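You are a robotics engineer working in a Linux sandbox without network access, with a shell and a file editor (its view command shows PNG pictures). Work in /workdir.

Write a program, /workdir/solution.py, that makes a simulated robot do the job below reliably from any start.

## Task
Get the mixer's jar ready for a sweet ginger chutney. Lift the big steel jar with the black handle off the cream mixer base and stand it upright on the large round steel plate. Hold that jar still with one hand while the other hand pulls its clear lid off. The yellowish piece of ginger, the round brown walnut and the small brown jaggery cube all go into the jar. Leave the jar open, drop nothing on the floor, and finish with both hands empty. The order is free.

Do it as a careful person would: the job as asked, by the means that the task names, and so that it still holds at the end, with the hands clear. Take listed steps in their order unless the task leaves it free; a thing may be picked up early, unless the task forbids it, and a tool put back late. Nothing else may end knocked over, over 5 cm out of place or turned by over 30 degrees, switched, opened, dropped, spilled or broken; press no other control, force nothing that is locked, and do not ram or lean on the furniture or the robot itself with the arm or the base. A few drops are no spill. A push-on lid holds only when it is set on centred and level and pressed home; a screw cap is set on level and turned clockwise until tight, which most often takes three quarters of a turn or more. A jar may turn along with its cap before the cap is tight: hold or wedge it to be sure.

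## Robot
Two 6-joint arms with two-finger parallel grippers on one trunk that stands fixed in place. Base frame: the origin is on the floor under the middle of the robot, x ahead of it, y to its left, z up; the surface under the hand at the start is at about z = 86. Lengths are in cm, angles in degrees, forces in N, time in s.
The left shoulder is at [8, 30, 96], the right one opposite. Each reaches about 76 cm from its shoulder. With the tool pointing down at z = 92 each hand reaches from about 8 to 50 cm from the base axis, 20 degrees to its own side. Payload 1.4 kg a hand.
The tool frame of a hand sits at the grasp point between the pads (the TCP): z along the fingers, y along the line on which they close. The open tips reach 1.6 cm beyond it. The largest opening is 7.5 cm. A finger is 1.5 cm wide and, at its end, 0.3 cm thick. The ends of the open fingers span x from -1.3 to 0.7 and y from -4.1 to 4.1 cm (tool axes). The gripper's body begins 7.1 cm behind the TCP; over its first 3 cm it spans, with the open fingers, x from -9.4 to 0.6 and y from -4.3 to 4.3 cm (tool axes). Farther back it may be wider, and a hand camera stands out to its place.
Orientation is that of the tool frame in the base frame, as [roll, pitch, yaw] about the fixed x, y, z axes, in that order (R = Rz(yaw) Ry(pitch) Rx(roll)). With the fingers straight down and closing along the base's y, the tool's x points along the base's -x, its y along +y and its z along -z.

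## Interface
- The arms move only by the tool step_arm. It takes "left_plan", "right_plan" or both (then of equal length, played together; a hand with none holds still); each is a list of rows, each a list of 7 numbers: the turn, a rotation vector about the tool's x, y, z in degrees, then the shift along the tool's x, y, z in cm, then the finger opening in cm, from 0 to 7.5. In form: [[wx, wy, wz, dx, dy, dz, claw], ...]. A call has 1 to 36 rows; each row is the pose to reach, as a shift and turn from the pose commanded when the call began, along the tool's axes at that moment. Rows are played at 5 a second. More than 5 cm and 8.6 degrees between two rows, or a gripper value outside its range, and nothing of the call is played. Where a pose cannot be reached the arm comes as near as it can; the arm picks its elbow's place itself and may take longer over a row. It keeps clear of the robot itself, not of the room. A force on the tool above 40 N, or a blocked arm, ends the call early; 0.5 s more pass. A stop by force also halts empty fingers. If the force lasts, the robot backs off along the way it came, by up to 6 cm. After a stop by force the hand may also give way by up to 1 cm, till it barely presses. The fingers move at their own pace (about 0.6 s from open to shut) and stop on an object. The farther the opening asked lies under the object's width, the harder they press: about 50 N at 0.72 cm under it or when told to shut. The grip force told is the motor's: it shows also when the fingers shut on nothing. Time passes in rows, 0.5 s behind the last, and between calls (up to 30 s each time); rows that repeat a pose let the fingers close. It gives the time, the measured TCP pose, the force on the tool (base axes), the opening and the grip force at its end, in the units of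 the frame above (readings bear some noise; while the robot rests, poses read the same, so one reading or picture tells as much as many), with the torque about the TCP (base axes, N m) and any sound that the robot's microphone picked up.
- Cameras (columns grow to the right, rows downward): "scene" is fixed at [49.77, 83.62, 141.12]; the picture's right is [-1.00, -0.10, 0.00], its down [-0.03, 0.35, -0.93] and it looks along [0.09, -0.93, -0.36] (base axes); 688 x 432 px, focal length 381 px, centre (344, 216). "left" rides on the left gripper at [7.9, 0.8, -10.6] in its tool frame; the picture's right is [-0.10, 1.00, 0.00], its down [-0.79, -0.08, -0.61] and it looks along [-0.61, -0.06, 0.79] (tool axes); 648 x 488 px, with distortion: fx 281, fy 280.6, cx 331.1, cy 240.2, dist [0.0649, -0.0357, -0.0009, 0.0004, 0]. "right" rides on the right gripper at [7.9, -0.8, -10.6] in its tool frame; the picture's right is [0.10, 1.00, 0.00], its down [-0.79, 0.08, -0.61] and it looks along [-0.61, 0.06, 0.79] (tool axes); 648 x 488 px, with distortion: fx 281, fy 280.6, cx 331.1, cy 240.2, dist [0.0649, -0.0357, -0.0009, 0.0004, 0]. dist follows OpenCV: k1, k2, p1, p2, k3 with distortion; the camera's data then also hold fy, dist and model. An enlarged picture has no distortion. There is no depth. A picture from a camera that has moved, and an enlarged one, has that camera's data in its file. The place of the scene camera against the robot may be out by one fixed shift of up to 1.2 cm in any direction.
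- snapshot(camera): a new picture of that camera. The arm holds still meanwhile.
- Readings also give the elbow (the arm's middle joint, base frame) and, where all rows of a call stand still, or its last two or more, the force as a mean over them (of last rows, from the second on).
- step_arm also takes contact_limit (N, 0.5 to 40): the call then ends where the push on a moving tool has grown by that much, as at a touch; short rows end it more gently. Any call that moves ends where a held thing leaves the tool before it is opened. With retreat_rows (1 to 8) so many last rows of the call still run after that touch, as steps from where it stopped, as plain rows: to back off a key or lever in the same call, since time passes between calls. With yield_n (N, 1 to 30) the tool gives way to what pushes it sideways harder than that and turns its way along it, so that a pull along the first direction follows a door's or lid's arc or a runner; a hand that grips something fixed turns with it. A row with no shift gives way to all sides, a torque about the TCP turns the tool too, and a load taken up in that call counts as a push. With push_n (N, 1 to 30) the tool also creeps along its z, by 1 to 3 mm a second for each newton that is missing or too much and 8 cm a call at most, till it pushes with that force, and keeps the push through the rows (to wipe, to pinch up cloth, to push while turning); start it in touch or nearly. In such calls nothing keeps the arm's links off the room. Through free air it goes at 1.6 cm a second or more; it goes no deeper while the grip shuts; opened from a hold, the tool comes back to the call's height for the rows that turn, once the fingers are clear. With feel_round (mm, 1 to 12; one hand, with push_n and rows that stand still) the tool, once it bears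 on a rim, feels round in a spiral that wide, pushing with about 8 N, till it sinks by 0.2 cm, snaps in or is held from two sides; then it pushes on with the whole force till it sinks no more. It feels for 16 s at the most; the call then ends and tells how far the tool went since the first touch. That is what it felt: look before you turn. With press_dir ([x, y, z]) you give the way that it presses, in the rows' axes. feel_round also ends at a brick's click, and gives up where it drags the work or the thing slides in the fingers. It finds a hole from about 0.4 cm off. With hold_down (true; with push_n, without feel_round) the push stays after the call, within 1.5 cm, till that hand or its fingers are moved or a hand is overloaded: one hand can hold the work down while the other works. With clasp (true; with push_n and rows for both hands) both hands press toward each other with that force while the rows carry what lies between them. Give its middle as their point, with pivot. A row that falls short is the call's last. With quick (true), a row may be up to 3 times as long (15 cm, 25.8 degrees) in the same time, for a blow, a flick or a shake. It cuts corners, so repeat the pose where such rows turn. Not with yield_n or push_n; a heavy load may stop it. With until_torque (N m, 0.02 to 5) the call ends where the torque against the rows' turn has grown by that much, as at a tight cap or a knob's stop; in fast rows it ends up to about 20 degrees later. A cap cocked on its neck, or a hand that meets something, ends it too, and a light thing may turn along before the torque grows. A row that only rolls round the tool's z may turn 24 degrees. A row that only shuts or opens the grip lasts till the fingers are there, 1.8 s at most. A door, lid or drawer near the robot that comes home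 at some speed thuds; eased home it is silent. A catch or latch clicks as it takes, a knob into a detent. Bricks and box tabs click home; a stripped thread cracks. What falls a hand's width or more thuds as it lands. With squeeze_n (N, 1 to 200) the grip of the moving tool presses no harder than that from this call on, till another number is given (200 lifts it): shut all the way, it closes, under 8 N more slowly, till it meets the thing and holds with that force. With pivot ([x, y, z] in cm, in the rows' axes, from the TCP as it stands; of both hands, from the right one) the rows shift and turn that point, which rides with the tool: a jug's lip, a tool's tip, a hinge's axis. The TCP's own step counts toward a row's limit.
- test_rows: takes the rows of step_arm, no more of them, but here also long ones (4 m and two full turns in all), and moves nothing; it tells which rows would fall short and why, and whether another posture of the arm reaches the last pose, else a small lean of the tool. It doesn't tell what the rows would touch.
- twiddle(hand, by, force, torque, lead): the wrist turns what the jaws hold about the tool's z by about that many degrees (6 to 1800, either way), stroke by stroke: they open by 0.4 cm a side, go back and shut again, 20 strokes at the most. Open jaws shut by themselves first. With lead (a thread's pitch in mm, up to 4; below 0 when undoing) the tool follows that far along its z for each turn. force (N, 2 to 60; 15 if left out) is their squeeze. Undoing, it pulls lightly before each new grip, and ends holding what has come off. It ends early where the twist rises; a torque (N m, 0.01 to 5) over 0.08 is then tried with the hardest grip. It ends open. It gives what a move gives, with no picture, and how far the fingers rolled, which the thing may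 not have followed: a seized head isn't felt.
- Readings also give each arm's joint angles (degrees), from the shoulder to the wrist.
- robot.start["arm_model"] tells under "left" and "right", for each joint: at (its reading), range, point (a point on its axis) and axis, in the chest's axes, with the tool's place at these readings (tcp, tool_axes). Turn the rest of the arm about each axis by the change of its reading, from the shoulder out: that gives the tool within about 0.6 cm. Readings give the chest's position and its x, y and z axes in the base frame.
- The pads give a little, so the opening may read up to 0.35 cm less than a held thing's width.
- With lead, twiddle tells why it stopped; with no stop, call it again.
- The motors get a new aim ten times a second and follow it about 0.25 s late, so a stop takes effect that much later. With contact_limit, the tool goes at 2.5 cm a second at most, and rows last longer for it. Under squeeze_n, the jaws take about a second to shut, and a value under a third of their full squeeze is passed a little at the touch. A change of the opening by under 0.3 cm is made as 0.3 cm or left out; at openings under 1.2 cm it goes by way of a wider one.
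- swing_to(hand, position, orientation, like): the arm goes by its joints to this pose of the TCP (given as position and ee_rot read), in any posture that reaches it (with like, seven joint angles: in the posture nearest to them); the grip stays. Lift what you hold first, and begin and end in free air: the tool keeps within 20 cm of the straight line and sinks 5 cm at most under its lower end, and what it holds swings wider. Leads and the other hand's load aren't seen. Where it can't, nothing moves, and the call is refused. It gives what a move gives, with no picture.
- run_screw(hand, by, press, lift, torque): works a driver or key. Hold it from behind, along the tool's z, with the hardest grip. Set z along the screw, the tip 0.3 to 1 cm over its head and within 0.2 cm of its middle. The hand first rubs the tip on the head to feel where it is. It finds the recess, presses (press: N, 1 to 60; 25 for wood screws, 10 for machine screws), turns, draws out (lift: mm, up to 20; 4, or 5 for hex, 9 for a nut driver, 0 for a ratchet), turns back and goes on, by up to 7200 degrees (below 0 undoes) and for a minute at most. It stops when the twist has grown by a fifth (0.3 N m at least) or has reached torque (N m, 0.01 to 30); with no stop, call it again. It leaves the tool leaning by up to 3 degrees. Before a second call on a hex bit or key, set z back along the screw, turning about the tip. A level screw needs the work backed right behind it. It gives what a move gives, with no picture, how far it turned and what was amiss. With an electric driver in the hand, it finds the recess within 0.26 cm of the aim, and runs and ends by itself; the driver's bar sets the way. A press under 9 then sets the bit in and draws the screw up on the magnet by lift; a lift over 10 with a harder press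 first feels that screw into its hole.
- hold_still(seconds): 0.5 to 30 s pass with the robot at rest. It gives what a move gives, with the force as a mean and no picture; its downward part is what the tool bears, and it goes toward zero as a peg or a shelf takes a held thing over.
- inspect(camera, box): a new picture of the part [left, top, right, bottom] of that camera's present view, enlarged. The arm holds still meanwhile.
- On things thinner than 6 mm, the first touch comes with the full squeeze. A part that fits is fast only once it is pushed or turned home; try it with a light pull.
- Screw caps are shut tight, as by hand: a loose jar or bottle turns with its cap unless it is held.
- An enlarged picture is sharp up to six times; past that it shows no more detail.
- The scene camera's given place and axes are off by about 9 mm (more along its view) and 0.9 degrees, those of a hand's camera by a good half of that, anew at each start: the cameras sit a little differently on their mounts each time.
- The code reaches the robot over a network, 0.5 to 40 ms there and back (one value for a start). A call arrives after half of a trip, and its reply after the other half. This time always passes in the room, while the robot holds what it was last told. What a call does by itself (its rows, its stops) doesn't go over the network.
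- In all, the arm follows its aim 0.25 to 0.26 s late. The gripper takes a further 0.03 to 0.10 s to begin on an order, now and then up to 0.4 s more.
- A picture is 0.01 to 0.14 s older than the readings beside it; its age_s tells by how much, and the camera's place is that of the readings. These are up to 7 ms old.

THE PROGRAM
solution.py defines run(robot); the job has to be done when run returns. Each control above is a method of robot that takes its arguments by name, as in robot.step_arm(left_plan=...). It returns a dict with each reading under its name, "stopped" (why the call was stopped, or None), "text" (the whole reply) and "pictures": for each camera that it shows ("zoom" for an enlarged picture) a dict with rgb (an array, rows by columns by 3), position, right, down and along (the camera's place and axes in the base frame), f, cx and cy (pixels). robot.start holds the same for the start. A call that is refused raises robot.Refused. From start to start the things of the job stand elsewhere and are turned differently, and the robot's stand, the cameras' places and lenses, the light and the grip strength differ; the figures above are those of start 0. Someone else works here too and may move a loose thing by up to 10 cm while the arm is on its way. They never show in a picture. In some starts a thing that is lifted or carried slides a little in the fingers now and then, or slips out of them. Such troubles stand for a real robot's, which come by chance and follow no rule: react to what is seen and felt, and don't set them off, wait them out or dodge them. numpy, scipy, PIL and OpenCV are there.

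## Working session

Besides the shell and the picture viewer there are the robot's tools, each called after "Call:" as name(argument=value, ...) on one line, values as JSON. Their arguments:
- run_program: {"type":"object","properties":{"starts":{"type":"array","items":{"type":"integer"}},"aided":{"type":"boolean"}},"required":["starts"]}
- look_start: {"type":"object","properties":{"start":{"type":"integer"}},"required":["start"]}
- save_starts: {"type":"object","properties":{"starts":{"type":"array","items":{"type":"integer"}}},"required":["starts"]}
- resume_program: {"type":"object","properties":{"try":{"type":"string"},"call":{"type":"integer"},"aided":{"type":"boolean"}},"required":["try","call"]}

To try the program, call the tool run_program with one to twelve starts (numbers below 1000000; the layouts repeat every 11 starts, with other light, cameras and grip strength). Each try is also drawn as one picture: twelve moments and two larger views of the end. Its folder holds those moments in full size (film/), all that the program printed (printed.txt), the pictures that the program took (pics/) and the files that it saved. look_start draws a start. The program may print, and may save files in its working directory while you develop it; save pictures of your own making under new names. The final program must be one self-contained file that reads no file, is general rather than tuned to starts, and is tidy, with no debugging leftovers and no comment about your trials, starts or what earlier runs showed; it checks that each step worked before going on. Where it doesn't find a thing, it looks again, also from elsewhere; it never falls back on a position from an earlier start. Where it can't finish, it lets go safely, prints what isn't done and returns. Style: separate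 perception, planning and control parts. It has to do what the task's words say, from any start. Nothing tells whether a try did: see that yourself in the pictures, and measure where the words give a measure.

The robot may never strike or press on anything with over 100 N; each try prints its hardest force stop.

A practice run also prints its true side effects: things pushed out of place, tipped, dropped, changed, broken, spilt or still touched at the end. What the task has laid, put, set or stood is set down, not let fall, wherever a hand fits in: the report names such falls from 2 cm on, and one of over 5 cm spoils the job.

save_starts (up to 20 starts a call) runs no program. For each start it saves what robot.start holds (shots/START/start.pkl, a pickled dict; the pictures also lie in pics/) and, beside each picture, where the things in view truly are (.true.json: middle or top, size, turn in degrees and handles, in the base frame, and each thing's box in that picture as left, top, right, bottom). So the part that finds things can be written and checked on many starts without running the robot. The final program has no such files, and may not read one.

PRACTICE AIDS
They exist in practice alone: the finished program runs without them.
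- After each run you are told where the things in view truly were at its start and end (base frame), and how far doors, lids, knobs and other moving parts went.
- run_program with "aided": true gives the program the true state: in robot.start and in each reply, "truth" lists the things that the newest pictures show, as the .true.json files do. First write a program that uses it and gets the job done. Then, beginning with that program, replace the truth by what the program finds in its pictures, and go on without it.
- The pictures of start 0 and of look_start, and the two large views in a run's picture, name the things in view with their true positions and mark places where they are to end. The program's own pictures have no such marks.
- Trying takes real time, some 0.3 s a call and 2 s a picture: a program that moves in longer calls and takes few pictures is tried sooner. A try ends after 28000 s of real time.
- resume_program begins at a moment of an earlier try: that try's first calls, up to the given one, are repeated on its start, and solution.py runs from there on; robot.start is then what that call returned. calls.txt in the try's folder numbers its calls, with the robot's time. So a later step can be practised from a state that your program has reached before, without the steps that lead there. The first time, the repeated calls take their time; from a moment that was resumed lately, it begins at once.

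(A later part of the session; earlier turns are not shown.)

```bash
cd /workdir && cat src/a_head.py src/e_outline.py src/f_counter.py
```

```text
"""Stand the mixer's jar on the plate, pull its lid off and put the ingredients in.

Lengths are in cm, angles in degrees and forces in N, all in the base frame.
Parts: measures, kinematics, perception, planning, control and the job itself.
"""
import collections
import contextlib
import functools
import itertools
from dataclasses import dataclass, field, replace

import cv2
import numpy as np
from scipy import sparse
from scipy.sparse.csgraph import dijkstra
from scipy.spatial import cKDTree
from scipy.spatial.transform import Rotation

# ======================================================================================
# Measures
# ======================================================================================

HANDS = ("left", "right")
OTHER = {"left": "right", "right": "left"}
OUTWARD = {"left": 1, "right": -1}
UP = np.array([0.0, 0.0, 1.0])
WIDE_OPEN = 7.5
COUNTER_Z = 86.0
SAME_PLACE = 1.8  # a thing seen this near to where it was counts as not moved

# The things of the job. Heights on the jar count from its foot.
MIXER_SEAT_Z = COUNTER_Z + 15.0
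PLATE_FLOOR_Z = COUNTER_Z + 0.4
PLATE_RADIUS, PLATE_HEIGHT = 12.4, 1.6
JAR_RADIUS, JAR_HEIGHT, JAR_FOOT_RADIUS = 6.5, 15.0, 4.95
HANDLE_REACH, HANDLE_RADIUS, HANDLE_LOW, HANDLE_HIGH = 10.6, 0.75, 5.0, 13.7
LID_RADIUS, LID_HEIGHT, KNOB_RADIUS = 6.85, 3.9, 1.65


# ======================================================================================
# Perception: the jar, its lid and the plate, by their outlines
#
# An outline is a pair (points, tangents) about the thing's foot, as seen from an eye.
# ======================================================================================

COARSE, FINE = 0.55, 0.2  # how far an edge may lie off an outline


def arc(radius, height, middle, span, count):
    angles = middle + span * ((np.arange(count) + 0.5) / count - 0.5)
    return radius * toward(angles) + height * UP, toward(angles + 90)


def stroke(start, end, count):
    share = (np.arange(count)[:, None] + 0.5) / count
    return start + share * (end - start), np.tile(unit(end - start), (count, 1))


def joined(parts):
    return tuple(np.concatenate(column) for column in zip(*parts))


def flanks(eye, lower, upper, count):
    """Both sides of a cone between two (radius, height) circles."""
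    half = np.degrees(np.arccos(min(0.99, upper[0] / level_length(eye))))
    sides = toward(bearing(eye) + np.array([half, -half]))
    return joined(stroke(lower[0] * side + lower[1] * UP, upper[0] * side + upper[1] * UP, count)
                  for side in sides)


def hidden_by_jar(eye, points):
    sight = points - eye
    share = np.clip(-(sight[:, :2] @ eye[:2]) / (sight[:, :2] ** 2).sum(1), 0, 1)
    nearest = eye + share[:, None] * sight
    return (level_length(nearest) < JAR_RADIUS) & (nearest[:, 2] < JAR_HEIGHT + 1)


def plate_outline(eye):
    return joined([arc(PLATE_RADIUS, PLATE_HEIGHT, 0, 360, 64),
                   arc(10.9, 0.35, bearing(eye) + 180, 200, 16)])


def lid_outline(eye):
    front = bearing(eye)
    parts = [arc(LID_RADIUS, 0, front, 160, 14), arc(LID_RADIUS, 1, front, 160, 10),
             flanks(eye, (LID_RADIUS, 0), (LID_RADIUS, 1), 1)]
    if eye[2] > 0:
        parts += [flanks(eye, (KNOB_RADIUS, 2.8), (KNOB_RADIUS, 3.8), 2),
                  arc(1.5, LID_HEIGHT, front + 180, 80, 3)]
    return joined(parts)


def handle_spine(eye, yaw):
    """The middle line of the handle's three bars, as far as the jar doesn't hide it."""
    out, low, high = toward(yaw), HANDLE_LOW * UP, HANDLE_HIGH * UP
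    points, tangents = joined([
        stroke(HANDLE_REACH * out + low + UP, HANDLE_REACH * out + high - UP, 10),
        stroke(7 * out + high, 9.5 * out + high, 4), stroke(6.6 * out + low, 9.5 * out + low, 4)])
    seen = ~hidden_by_jar(eye, points)
    return points[seen], tangents[seen]


@dataclass
class Jar:
    foot: np.ndarray
    yaw: float = None  # the way its handle points
    lidded: bool = True
    seated: bool = True  # on the mixer base

    @property
    def floor(self):
        return MIXER_SEAT_Z if self.seated else PLATE_FLOOR_Z

    def outline(self, eye):
        front = bearing(eye)
        parts = [flanks(eye, (6.0, 4.6), (JAR_RADIUS, 14.6), 14)]
        if self.lidded:
            points, tangents = lid_outline(eye - JAR_HEIGHT * UP)
            parts.append((points + JAR_HEIGHT * UP, tangents))
        else:
            parts.append(arc(6.5, JAR_HEIGHT, front, 360 if eye[2] > JAR_HEIGHT else 140, 32))
        if self.seated:
            parts += [arc(5.6, 0, front, 130, 10), arc(5.4, 1.4, front, 130, 10)]
        else:
            parts += [arc(JAR_FOOT_RADIUS, 0, front, 150, 14)]
        return joined(parts)


def edge_support(view, outline, near, places, blur):
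    """For places close to near: summed edge strength along the outline, and its points in view.

    Edges count when they lie within about blur (cm) of the outline.
    """
    points, tangents = outline
    spread = blur * view.focal[0] / np.linalg.norm(near + points.mean(0) - view.position)
    edges = view.edges(min(EDGE_SPREADS, key=lambda option: abs(np.log(option / spread))))
    along = view.project(near + points + 0.1 * tangents) - view.project(near + points)
    normal = np.rint(np.arctan2(along[:, 0], -along[:, 1]) * EDGE_DIRECTIONS / np.pi).astype(int)
    rows, columns = view.index(view.project(places[:, None] + points))
    seen = view.clear[rows, columns]
    return (edges[rows, columns, normal % EDGE_DIRECTIONS] / 255 * seen).sum(1), seen.sum(1)


def outline_match(views, model, near, places, blur):
    """How well (0 to 1) a thing at each place fits the views; what is out of sight counts little."""
    total, weight = np.zeros(len(places)), np.full(len(places), 10.0)
    for view in views:
        if unit(near - view.position) @ view.axes[:, 2] > 0.2:
            outline = model(view.position - near)
            strength, seen = edge_support(view, outline, near, places, blur)
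            unseen = 0.5 * (len(outline[0]) - seen) / len(views)
            total += strength + 0.2 * unseen
            weight += seen + unseen
    return total / weight


def lattice(extents, steps):
    lines = [np.arange(-np.ceil(extent / step), np.ceil(extent / step) + 1) * step
             for extent, step in zip(extents, np.broadcast_to(steps, 3))]
    return np.stack(np.meshgrid(*lines), -1).reshape(-1, 3)


def refine_place(views, model, place, slack):
    """Best place nearby, with a height that may be out by slack, and its match."""
    height = place[2]
    for step, blur in ((0.4, COARSE), (0.2, FINE), (0.08, FINE)):
        places = place + lattice((4 * step, 4 * step, 2 * step), step)
        match = outline_match(views, model, place, places, blur)
        best = np.argmax(match - 0.03 * ((places[:, 2] - height) / slack) ** 2)
        place = places[best]
    return place, match[best]


def locate(views, model, around, radius, slack=0.5):
    """Place and match of a thing within radius of a point, at about that point's height."""
    nearest = min(np.linalg.norm(view.position - around) for view in views) + radius
    cells = lattice((min(radius, 5), min(radius, 5), 0), np.clip(nearest / 60, 0.4, 1.25))
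    tiles = lattice((max(radius - 5, 0), max(radius - 5, 0), 0), 11)
    tiles = around + tiles[level_length(tiles) < radius + 5]
    places = np.concatenate([tile + cells for tile in tiles])
    match = np.concatenate([outline_match(views, model, tile, tile + cells, COARSE) for tile in tiles])
    peaks = []
    for _ in range(3):
        peak = places[match.argmax()]
        match[level_length(places - peak) < 1.6] = 0
        peaks.append(refine_place(views, model, peak, slack))
    return max(peaks, key=lambda found: found[1])


def apparent_place(view, model, place):
    """Where one view alone shows a thing that is about at place; None if it doesn't show it well."""
    if view.shows(place + model(view.position - place)[0]).mean() < 0.5:
        return None
    sight = unit(place + 5 * UP - view.position)
    aside = unit(np.cross(sight, UP))
    frame = np.array([aside, np.cross(aside, sight), 2.5 * sight])
    best = place
    for step, blur in ((0.3, COARSE), (0.12, FINE), (0.04, FINE)):
        places = best + lattice(np.array([6, 6, 3]) * step, step) @ frame
        match = outline_match([view], model, best, places, blur)
        match -= 0.03 * np.log1p((((places - place) @ np.linalg.inv(frame)) ** 2).sum(1))
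        best = places[match.argmax()]
    return best if match.max() > 0.33 else None


def handle_evidence(view, foot, yaw):
    """How much speaks for a dark bar with two edges where the handle would be."""
    points, tangents = handle_spine(view.position - foot, yaw)
    aside = HANDLE_RADIUS * unit(np.cross(tangents, foot + points - view.position))
    evidence = 0.0
    for side in (aside, -aside) if len(points) else ():
        strength, seen = edge_support(view, (points + side, tangents), foot, foot[None], FINE)
        outer, inner = (view.index(view.project(foot + points + share * side)) for share in (1.6, 0.5))
        contrast = np.log((view.rgb[outer].mean(1) + 10) / (view.rgb[inner].mean(1) + 10))
        evidence += strength[0] - 0.4 * seen[0] + contrast.clip(-0.6, 0.4) @ (view.clear[outer] & view.clear[inner])
    return evidence


def handle_yaw(views, jar):
    """The likeliest yaw of the jar's handle; a hidden handle speaks neither for nor against one."""
    yaws = np.arange(-180, 180, 1.5)
    evidence = np.zeros(len(yaws)) if jar.yaw is None else 4 * np.exp(-(wrap(yaws - jar.yaw) / 25) ** 2)
    for view in views:
        foot = apparent_place(view, jar.outline, jar.foot)
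        if foot is not None:
            evidence += [handle_evidence(view, foot, yaw) for yaw in yaws]
    return float(bearing(np.exp(evidence - evidence.max()) @ toward(yaws)))


def find_jar(views, guesses, radius, least_match):
    """The jar, as that of the guesses which fits best within radius; None if none fits."""
    found = [locate(views, jar.outline, at_height(jar.foot, jar.floor), radius) for jar in guesses]
    (foot, match), jar = max(zip(found, guesses), key=lambda option: option[0][1])
    return replace(jar, foot=foot) if match > least_match else None


def find_lid(views, around, radius):
    """The lid's foot within radius of a point, by its pink tint; None if it isn't there."""
    places = around + lattice((radius, radius, 0), 0.5)
    circle = toward(np.arange(0, 360, 15.0))
    dome = np.vstack([3 * circle + 2.2 * UP, 5 * circle + 1.6 * UP, 6.2 * circle + UP])
    contrasts = []
    for view in views:
        pink = cv2.GaussianBlur(np.log(view.rgb + 3.0) @ [1, -2, 1], (0, 0), 1.5)
        pink = np.ma.masked_where(~view.clear, pink)
        inner, outer = (pink[view.index(view.project(places[:, None] + points))]
                        for points in (dome, (LID_RADIUS + 1.5) * circle))
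        over = inner - np.ma.median(outer, axis=1)[:, None]
        contrasts.append(over.clip(-0.1, 0.1).filled(0).mean(1))
    contrast = np.mean(contrasts, axis=0)
    place, match = refine_place(views, lid_outline, places[contrast.argmax()], 1.0)
    return place if contrast.max() > 0.055 and match > 0.25 else None


def find_plate(views, around, radius, least_match):
    place, match = locate(views, plate_outline, at_height(around, COUNTER_Z), radius)
    return place if match > least_match else None

# ======================================================================================
# Perception: the counter and what lies on it
# ======================================================================================

INGREDIENT_Z = COUNTER_Z + 1.3
INGREDIENT_HEIGHTS = {"ginger": 2.3, "walnut": 3.0, "jaggery cube": 2.2}
# Typical value and spread of: the three tints, the area in cm2 and length over width.
INGREDIENT_LOOKS = {
    "ginger": ([0.085, 0.245, 0.95, 8.3, 2.0], [0.028, 0.042, 0.17, 1.9, 0.6]),
    "walnut": ([0.14, 0.195, 0.72, 8.1, 1.12], [0.025, 0.032, 0.14, 1.2, 0.13]),
    "jaggery cube": ([0.255, 0.28, 0.55, 6.1, 1.23], [0.035, 0.045, 0.16, 1.3, 0.17]),
}
# The ginger's two flat lobes: middle, half axes, and roll, pitch and yaw of those.
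GINGER_LOBES = np.array([[[0.64, -0.18, 0.5], [2.4, 1.5, 0.2], [8, 1, 10]],
                         [[-1.1, 0.43, -0.1], [1.6, 0.15, 0.8], [56, -13, -17]]])
SHAPE_GRID = lattice((4, 4, 0), 0.25)[:, :2]


@dataclass
class Counter:
    """The counter's front edge."""
    inward: np.ndarray
    edge: float

    def depth(self, points):
        return points @ self.inward - self.edge

    def strip(self, near, far, step):
        """Points of the counter between two depths that lie about within an arm's reach."""
        points = lattice((110, 110, 0), step) @ turn(2, bearing(self.inward)).T
        points += (self.edge + near) * self.inward + COUNTER_Z * UP
        depth = self.depth(points)
        return points[(depth > near - 0.01) & (depth < far + 0.01) & (arm_distance(points) < 82)]

    def colour(self, view):
        """The counter's colour in this view, or None if it shows too little of it."""
        points = self.strip(2, 35, 2)
        colours = view.rgb[view.index(view.project(points[view.shows(points)]))].astype(np.float32)
        if len(colours) < 30:
            return None
        return np.median(colours[colours[:, 1] <= 1.6 * np.percentile(colours[:, 1], 25)], axis=0)


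def tints(view, reference):
    """Per pixel, against a reference colour: log(R/G), log(G/B) and log(R)."""
    smooth = cv2.GaussianBlur(view.rgb.astype(np.float32), (0, 0), 0.9)
    red, green, blue = cv2.split(np.log((smooth + 3) / (reference + 3)))
    return red - green, green - blue, red


def find_counter(views, things):
    """The straight line in front of the things where grey stone gives way to coloured fronts."""
    points = at_height(lattice((70, 70, 0), 1) + np.mean(things, axis=0), COUNTER_Z - 3)
    warmth = np.ma.masked_all((len(views), len(points)))
    for row, view in zip(warmth, views):
        seen = view.shows(points)
        colours = np.log(view.rgb[view.index(view.project(points[seen]))] + 10.0)
        row[seen] = colours[:, 0] - colours[:, 2]
    warmth = np.ma.median(warmth, axis=0)
    points, warmth = points[~np.ma.getmaskarray(warmth)], warmth.compressed()
    options = []
    for inward in toward(np.arange(-120, 120, 0.5)):
        last = min(thing @ inward for thing in things) - 6
        bins = np.arange(last - 50, last + 4, 0.5)
        total, count = (np.convolve(np.histogram(points @ inward, bins, weights=weights)[0],
                                    np.ones(6), "valid") for weights in (warmth, None))
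        mean = total / np.maximum(count, 1)
        contrast = (mean[:-6] - mean[6:]) * np.sqrt(np.minimum(count[:-6], count[6:]))
        options.append((contrast.max(), Counter(inward, bins[contrast.argmax() + 6])))
    return max(options, key=lambda option: option[0])[1]


def find_clutter(views, counter):
    """Points over the counter behind which no view shows bare stone, or that no view shows."""
    floor = counter.strip(4, 50, 1)
    points = floor + np.arange(1, 12)[:, None, None] * UP
    seen, busy = np.zeros((2,) + points.shape[:2])
    for view in views:
        reference = counter.colour(view)
        if reference is None:
            continue
        redness, yellowness, light = tints(view, reference)
        marked = (view.edges(1.2).max(-1) > 110) | (abs(light - 0.1) > 0.4) | (np.hypot(redness, yellowness) > 0.2)
        pixels = view.index(view.project(points))
        seen += view.clear[pixels]
        busy += view.clear[pixels] * cv2.dilate(marked.astype(np.uint8), np.ones((4, 4)))[pixels]
    standing = np.logical_and.accumulate((seen >= 3) & (busy >= 0.85 * seen))
    return points[standing & standing[1]], floor[seen[0] - busy[0] < 1]


@dataclass
class Blob:
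    """A patch of one view that may be an ingredient."""
    view: View
    centre: np.ndarray
    looks: np.ndarray
    frame: np.ndarray  # two axes across the line of sight
    shape: np.ndarray  # which points of SHAPE_GRID it covers in that frame
    trust: float  # near and steep views count most


def find_blobs(view, counter):
    """Small ochre or brown patches with a sharp outline that this view shows whole."""
    reference = counter.colour(view)
    if reference is None:
        return []
    redness, yellowness, light = colours = tints(view, reference)
    mask = ((redness + yellowness + 0.2 * light > 0.23) & (yellowness > 0.05)
            & (redness > -0.12 * light) & (light > 0.1)).astype(np.uint8)
    mask = cv2.morphologyEx(cv2.medianBlur(mask, 3), cv2.MORPH_CLOSE, np.ones((3, 3)))
    border = mask > cv2.erode(mask, np.ones((3, 3)))
    contrast = cv2.morphologyEx(light, cv2.MORPH_GRADIENT, np.ones((5, 5)))
    _, labels, boxes, _ = cv2.connectedComponentsWithStats(mask)
    blobs = []
    for label in np.flatnonzero(boxes[1:, 4] > 40) + 1:
        patch = np.nonzero(labels == label)
        rays = view.rays(np.column_stack(patch[::-1]))
        shares = (rays @ view.axes[:, 2]) ** 3 / view.focal.prod()
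        sight = unit(shares @ rays)
        if view.clear[patch].mean() < 0.97 or sight[2] > -0.2:
            continue
        distance = (INGREDIENT_Z - view.position[2]) / sight[2]
        centre, area = view.position + distance * sight, shares.sum() * distance ** 2
        if not (3 < area < 22 and counter.depth(centre) > 0 and arm_distance(centre) < 86
                and np.median(contrast[patch][border[patch]]) > 0.2):
            continue
        _, width, length = np.sqrt(abs(np.linalg.eigvalsh(np.cov(rays.T, aweights=shares))))
        looks = np.r_[[np.median(colour[patch]) for colour in colours], area, length / width]
        if looks[1] < 0.12:  # a gleam on steel or stone
            continue
        aside = unit(np.cross(sight, UP))
        frame = np.array([aside, np.cross(sight, aside)])
        shape = labels[view.index(view.project(centre + SHAPE_GRID @ frame))] == label
        blobs.append(Blob(view, centre, looks, frame, shape, (30 * sight[2] / distance) ** 2))
    return blobs


def group_blobs(blobs):
    """One group for each spot where blobs of at least two views agree."""
    groups = []
    blobs = sorted(blobs, key=lambda blob: -blob.trust)
    while blobs:
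        close = np.array([level_length(blob.centre - blobs[0].centre) < 2.2 for blob in blobs])
        if close.sum() > 1:
            groups.append(list(itertools.compress(blobs, close)))
        blobs = list(itertools.compress(blobs, ~close))
    return groups


def misfit(name, blobs):
    typical, spread = INGREDIENT_LOOKS[name]
    looks = np.average([blob.looks for blob in blobs], 0, [blob.trust for blob in blobs])
    return (((looks - typical) / spread) ** 2).sum()


def name_groups(groups, names, cost, limit):
    """The likeliest group of blobs for each name; a name that fits none is left out."""
    options = [[(limit, None)] + [(cost(name, group), i) for i, group in enumerate(groups)]
               for name in names]

    def total(choice):
        taken = [i for _, i in choice if i is not None]
        return sum(price for price, _ in choice) if len(set(taken)) == len(taken) else np.inf

    best = min(itertools.product(*options), key=total)
    return {name: groups[i] for name, (_, i) in zip(names, best) if i is not None}


def ginger_shapes(projections, shifts):
    """Which points of the shifted SHAPE_GRID the ginger covers, for each projection."""
    covered = False
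    for middle, half_axes, angles in GINGER_LOBES:
        spread = projections @ Rotation.from_euler("xyz", angles, True).as_matrix() * half_axes
        away = SHAPE_GRID + (shifts - projections @ middle)[:, None]
        covered |= (away @ np.linalg.inv(spread @ np.swapaxes(spread, 1, 2)) * away).sum(-1) < 1
    return covered


def ginger_pose(blobs):
    """The ginger's yaw, on whichever side it lies, and its middle as each blob shows it."""
    yaw, roll = combinations(np.arange(-180, 180, 6), (0, 90, 180, 270))
    score, middles = 0.0, []
    for blob in blobs:
        projections = blob.frame @ turn(2, yaw) @ turn(0, roll)
        shapes = ginger_shapes(projections, 0)
        shifts = shapes @ SHAPE_GRID / shapes.sum(1, keepdims=True)
        shapes = ginger_shapes(projections, shifts)
        overlap = (shapes & blob.shape).sum(1) / (shapes | blob.shape).sum(1)
        score += np.sqrt(blob.trust) * (overlap - 0.1 * (roll != 0))
        middles.append(blob.centre - shifts @ blob.frame)
    return yaw[score.argmax()], np.array(middles)[:, score.argmax()]


class Piece:
    """An ingredient on the counter, placed by the first of its blobs and turned by all."""

    def __init__(self, name, blobs):
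        self.blobs = blobs[:5]
        self.yaw, middles = ginger_pose(self.blobs) if name == "ginger" else (0, [blobs[0].centre])
        view = blobs[0].view
        self.centre = view.on_plane(view.project(middles[0]),
                                    COUNTER_Z + INGREDIENT_HEIGHTS[name] / 2)


def find_pieces(views, counter, names, limit):
    """Those of the named ingredients that at least two of the views show."""
    groups = group_blobs([blob for view in views for blob in find_blobs(view, counter)])
    return {name: Piece(name, blobs)
            for name, blobs in name_groups(groups, names, misfit, limit).items()}


def track_pieces(view, counter, pieces):
    """Those of the known pieces that one view shows, where they were or not far from there."""
    def cost(name, blobs):
        old = pieces[name].centre
        shift = level_length(blobs[0].centre - old)
        place_seen = view.shows(old + lattice((3, 3, 0), 3)).all()
        if shift > (16 if place_seen else 3):
            return np.inf
        return misfit(name, blobs) + min(12, (shift / 1.2) ** 2)

    found = {}
    groups = [[blob] for blob in find_blobs(view, counter)]
    for name, blobs in name_groups(groups, list(pieces), cost, 28).items():
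        found[name] = Piece(name, blobs + pieces[name].blobs)
        if level_length(found[name].centre - pieces[name].centre) > SAME_PLACE:
            found[name] = Piece(name, blobs)
    return found
```

```bash
cd /workdir && cat dev/t54.py; cat dev/mock.py; cat dev/mm.sh; cat dev/ed.py
```

```text
exec(open('/workdir/dev/lib.py').read().replace("exec(compile(open(_f).read()","exec(compile(open(_f).read().replace('return place if contrast.max() > 0.055 and match > 0.25 else None','return place-around, round(float(contrast.max()),3), round(float(match),2)')"))
for run in sys.argv[1:]:
    V=cviews(run); o=[]
    for i,l,d in dumps(run):
        if l=='jar':
            vs=[v for v in V if i-12<v.call<=i][-4:]; j=d['jar']; r=find_lid(vs,j[0]+15.4*UP,6.5); o.append(f'{i}:{"L" if j[2] else "o"} {r[1]} {r[2]}'+(f' {r[0]}' if j[2] and not j[3] else ''))
    print(run[-2:],' | '.join(o[:1]+o[-3:]))
"""Whole job on an ideal kinematic robot with true perception. usage: mock.py [-v] start[:seed[:what]] ..."""
exec(open('/workdir/dev/lib.py').read())
import types,traceback,builtins
W=types.SimpleNamespace(); VERB='-v' in sys.argv
def desc(p,R): return f'{p} hd {bearing(R[:,2]):.0f} p {pitch_of(R):.0f}'
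def say(*a): W.log.append(' '.join(map(str,a)))
print=say
def FP(c,y): p=Piece.__new__(Piece); p.centre=np.array(c,float); p.yaw=y; p.blobs=[]; return p
Arm.joints=property(lambda a:a.aim if hasattr(a,'aim') else a.read_joints)
Arm.gap=property(lambda a:W.gap[a.hand])
Arm.pose=property(lambda a:(lambda p:(p[0]+UP*9*(a.lift>12),p[1]))(forward(a.hand,a.aim)))
def play(a,commands,options):
    assert np.isfinite(commands).all(); h=a.hand; p,R=a.pose; W.t+=.2*len(commands)+.5; a.readings.update(text='',stopped=None)
    if h in W.held:
        n,off,y=W.held[h]; c=p+R@off; y=y+bearing(R[:,2])
        if n=='jar': W.jar.foot,W.jar.yaw=c,y; W.jar.seated=level_length(c-W.mixer)<2
        elif n=='knob':
            if a.lift>12: W.jar.lidded=False; W.held[h]=('lid',off,y); a.aim=inverse(h,p,R,None).clip(JOINT_LOW,JOINT_HIGH)
            else: W.jar.yaw=y
        elif n=='lid': W.lid=at_height(c,86)
        else: W.P[n]=FP(c,y)
        slip=n==W.slip and W.rng.random()<.3
        if a.claw>0 or slip:
            del W.held[h]
            if n in W.P:
                if level_length(c-W.jar.foot)<6: del W.P[n]
                else: W.P[n].centre[2]=87.2
            if slip: W.slip=None; W.gap[h]=0; say('  SLIP',n,c); a.readings['stopped']='left the tool'; raise Setback('slipped')
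    elif a.claw==0 and W.gap[h]>4:
        W.gap[h]=0
        for n,c,f,y,g in [('jar',W.jar.foot+10.6*toward(W.jar.yaw)+8*UP,W.jar.foot,W.jar.yaw,1.4),('knob',W.jar.foot+18*UP,W.jar.foot+15*UP,W.jar.yaw,3.3)]+[(k,q.centre,q.centre,q.yaw,2.9) for k,q in W.P.items()]:
            if np.linalg.norm(c-p)<2: W.held[h]=(n,(f-p)@R,y-bearing(R[:,2])); W.gap[h]=g
    elif a.claw==0 and p[2]<89.5 and W.last[h][2]<89.5:
        for q in W.P.values():
            if level_length(q.centre-W.last[h])<3: q.centre+=.8*at_height(p-W.last[h],0)
        if level_length(W.plate-W.last[h])<12: W.plate=W.plate+.8*at_height(p-W.last[h],0)
    if a.claw>0: W.gap[h]=a.claw
    W.last[h]=p
    if W.move:
        c=W.plate if W.move=='plate' else W.P[W.move].centre
        if np.linalg.norm(p-c)<22 and (W.move!='plate' or 1):
            for _ in range(99):
                n=c+W.rng.uniform(5,10)*toward(W.rng.uniform(0,360)); r=12.5 if W.move=='plate' else 3
                O=[(W.mixer,13)]+[(W.plate,13)]*(W.move!='plate')+[(q.centre,3) for k,q in W.P.items() if k!=W.move]+[(W.lid,7)]*(W.lid is not None)
                if all(level_length(n-o)>r+k for o,k in O) and W.C.depth(n)>r*.8 and (not len(W.cl) or level_length(W.cl-n).min()>r): say('  MOVED',W.move,c,n); c[:]=n; break
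            W.move=None
Arm._play=play
_ci=Arm.close_in
def ci(a,m): say('   in',a.hand[0],desc(*m.pose),f'c {m.cost:.1f} yaw {W.jar.yaw:.0f}'); _ci(a,m)
Arm.close_in=ci
def survey(s): s.scene=Scene(W.C,W.mixer.copy(),W.plate.copy(),replace(W.jar,yaw=None)); s.map_counter([],INGREDIENT_LOOKS); [a.follow(np.linspace(a.aim,lookouts(a.hand)[0],9)) for a in s.arms.values()]
Scout.survey=survey; Scout.picture=lambda s,a:object(); Scout.look_round=lambda s:[s.rest(a) for a in s.arms.values()]; Scout.pin=lambda s,n,v,m,p,f,h:at_height(p,f)
find_jar=lambda v,g,r,m:replace(g[0],foot=W.jar.foot.copy(),seated=W.jar.seated); find_plate=lambda *a:W.plate.copy(); handle_yaw=lambda *a:wrap(W.jar.yaw); has_lid=lambda *a:W.jar.lidded
find_lid=lambda *a:W.jar.foot+15*UP if W.jar.lidded else None
find_pieces=lambda v,c,names,l:{k:FP(q.centre,q.yaw) for k,q in W.P.items() if k in names}; find_clutter=lambda *a:(W.cl,W.cl[:0])
def sp(s,n,v): s.scene.pieces.update(find_pieces(0,0,s.scene.pieces,0)); return n in W.P
Scout.sight_piece=sp
for arg in [a for a in sys.argv[1:] if a!='-v']:
    s,seed,what=(arg.split(':')+[0,''][arg.count(':'):]); s=int(s)
    T,p,p2,C,cl,un=pickle.load(open(f'../data/sc{s}.pkl','rb')); W.P={k:FP(T[k]['centre'],T[k]['yaw']) for k in INGREDIENT_LOOKS}
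    W.cl=cl[np.all([level_length(cl-c)>r for c,r in [(p,17),(p2,15)]+[(q.centre,6) for q in W.P.values()]],0)&(C.depth(cl)>(20 if s==17 else 0))]
    N={'g':'ginger','w':'walnut','j':'jaggery cube','p':'plate','l':'lid'}
    W.C,W.mixer,W.plate,W.jar,W.lid=C,at_height(p,86),at_height(p2,86),Jar(at_height(p,101),T['big mixer jar']['yaw']),None; W.gap=dict.fromkeys(HANDS,7.5); W.held={}; W.last={}; W.t=0; W.log=[]; W.rng=np.random.default_rng(int(seed)); W.move=N.get(what[1:]) if what[:1]=='m' else None; W.slip=N.get(what[1:]) if what[:1]=='s' else None
    class R: start={'left_position':[40,30,88.5],'right_position':[40,-30,88.5],'left_ee_rot':[180,0,180],'right_ee_rot':[180,0,180]}; Refused=KeyError
    t=time.time()
    try: run(R)
    except Exception: traceback.print_exc(-2); sys.exit()
    builtins.print('==',arg,f'sim {W.t:.0f} cpu {time.time()-t:.0f} left {list(W.P)} off {level_length(W.jar.foot-W.plate):.1f}',*['\n'+l for l in W.log if VERB or not l.startswith(('   in','Done'))],flush=True)
#!/bin/bash
# usage: mm.sh [-v] args... ; splits over two processes
V=""; [ "$1" = "-v" ] && { V=-v; shift; }
A=(); B=(); i=0; for x in "$@"; do if (( i++ % 2 )); then B+=($x); else A+=($x); fi; done
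cd /workdir/dev; export OMP_NUM_THREADS=1 OPENBLAS_NUM_THREADS=1
python mock.py $V "${A[@]}" 2>&1 | cut -c1-150 > /tmp/m1 & python mock.py $V "${B[@]}" 2>&1 | cut -c1-150 > /tmp/m2; wait; cat /tmp/m1 /tmp/m2
import os
os.chdir('/workdir/src')
import glob
def _f(k): return glob.glob(f'/workdir/src/{k}_*.py')[0] if len(k)==1 else k
def sub(k,a,b):
    f=_f(k); s=open(f).read(); assert s.count(a)>=1,(f,a); open(f,'w').write(s.replace(a,b))
def cut(k,a,b,new):
    f=_f(k); s=open(f).read(); i=s.index(a); j=s.index(b,i) if b else len(s); open(f,'w').write(s[:i]+new+s[j:])
```

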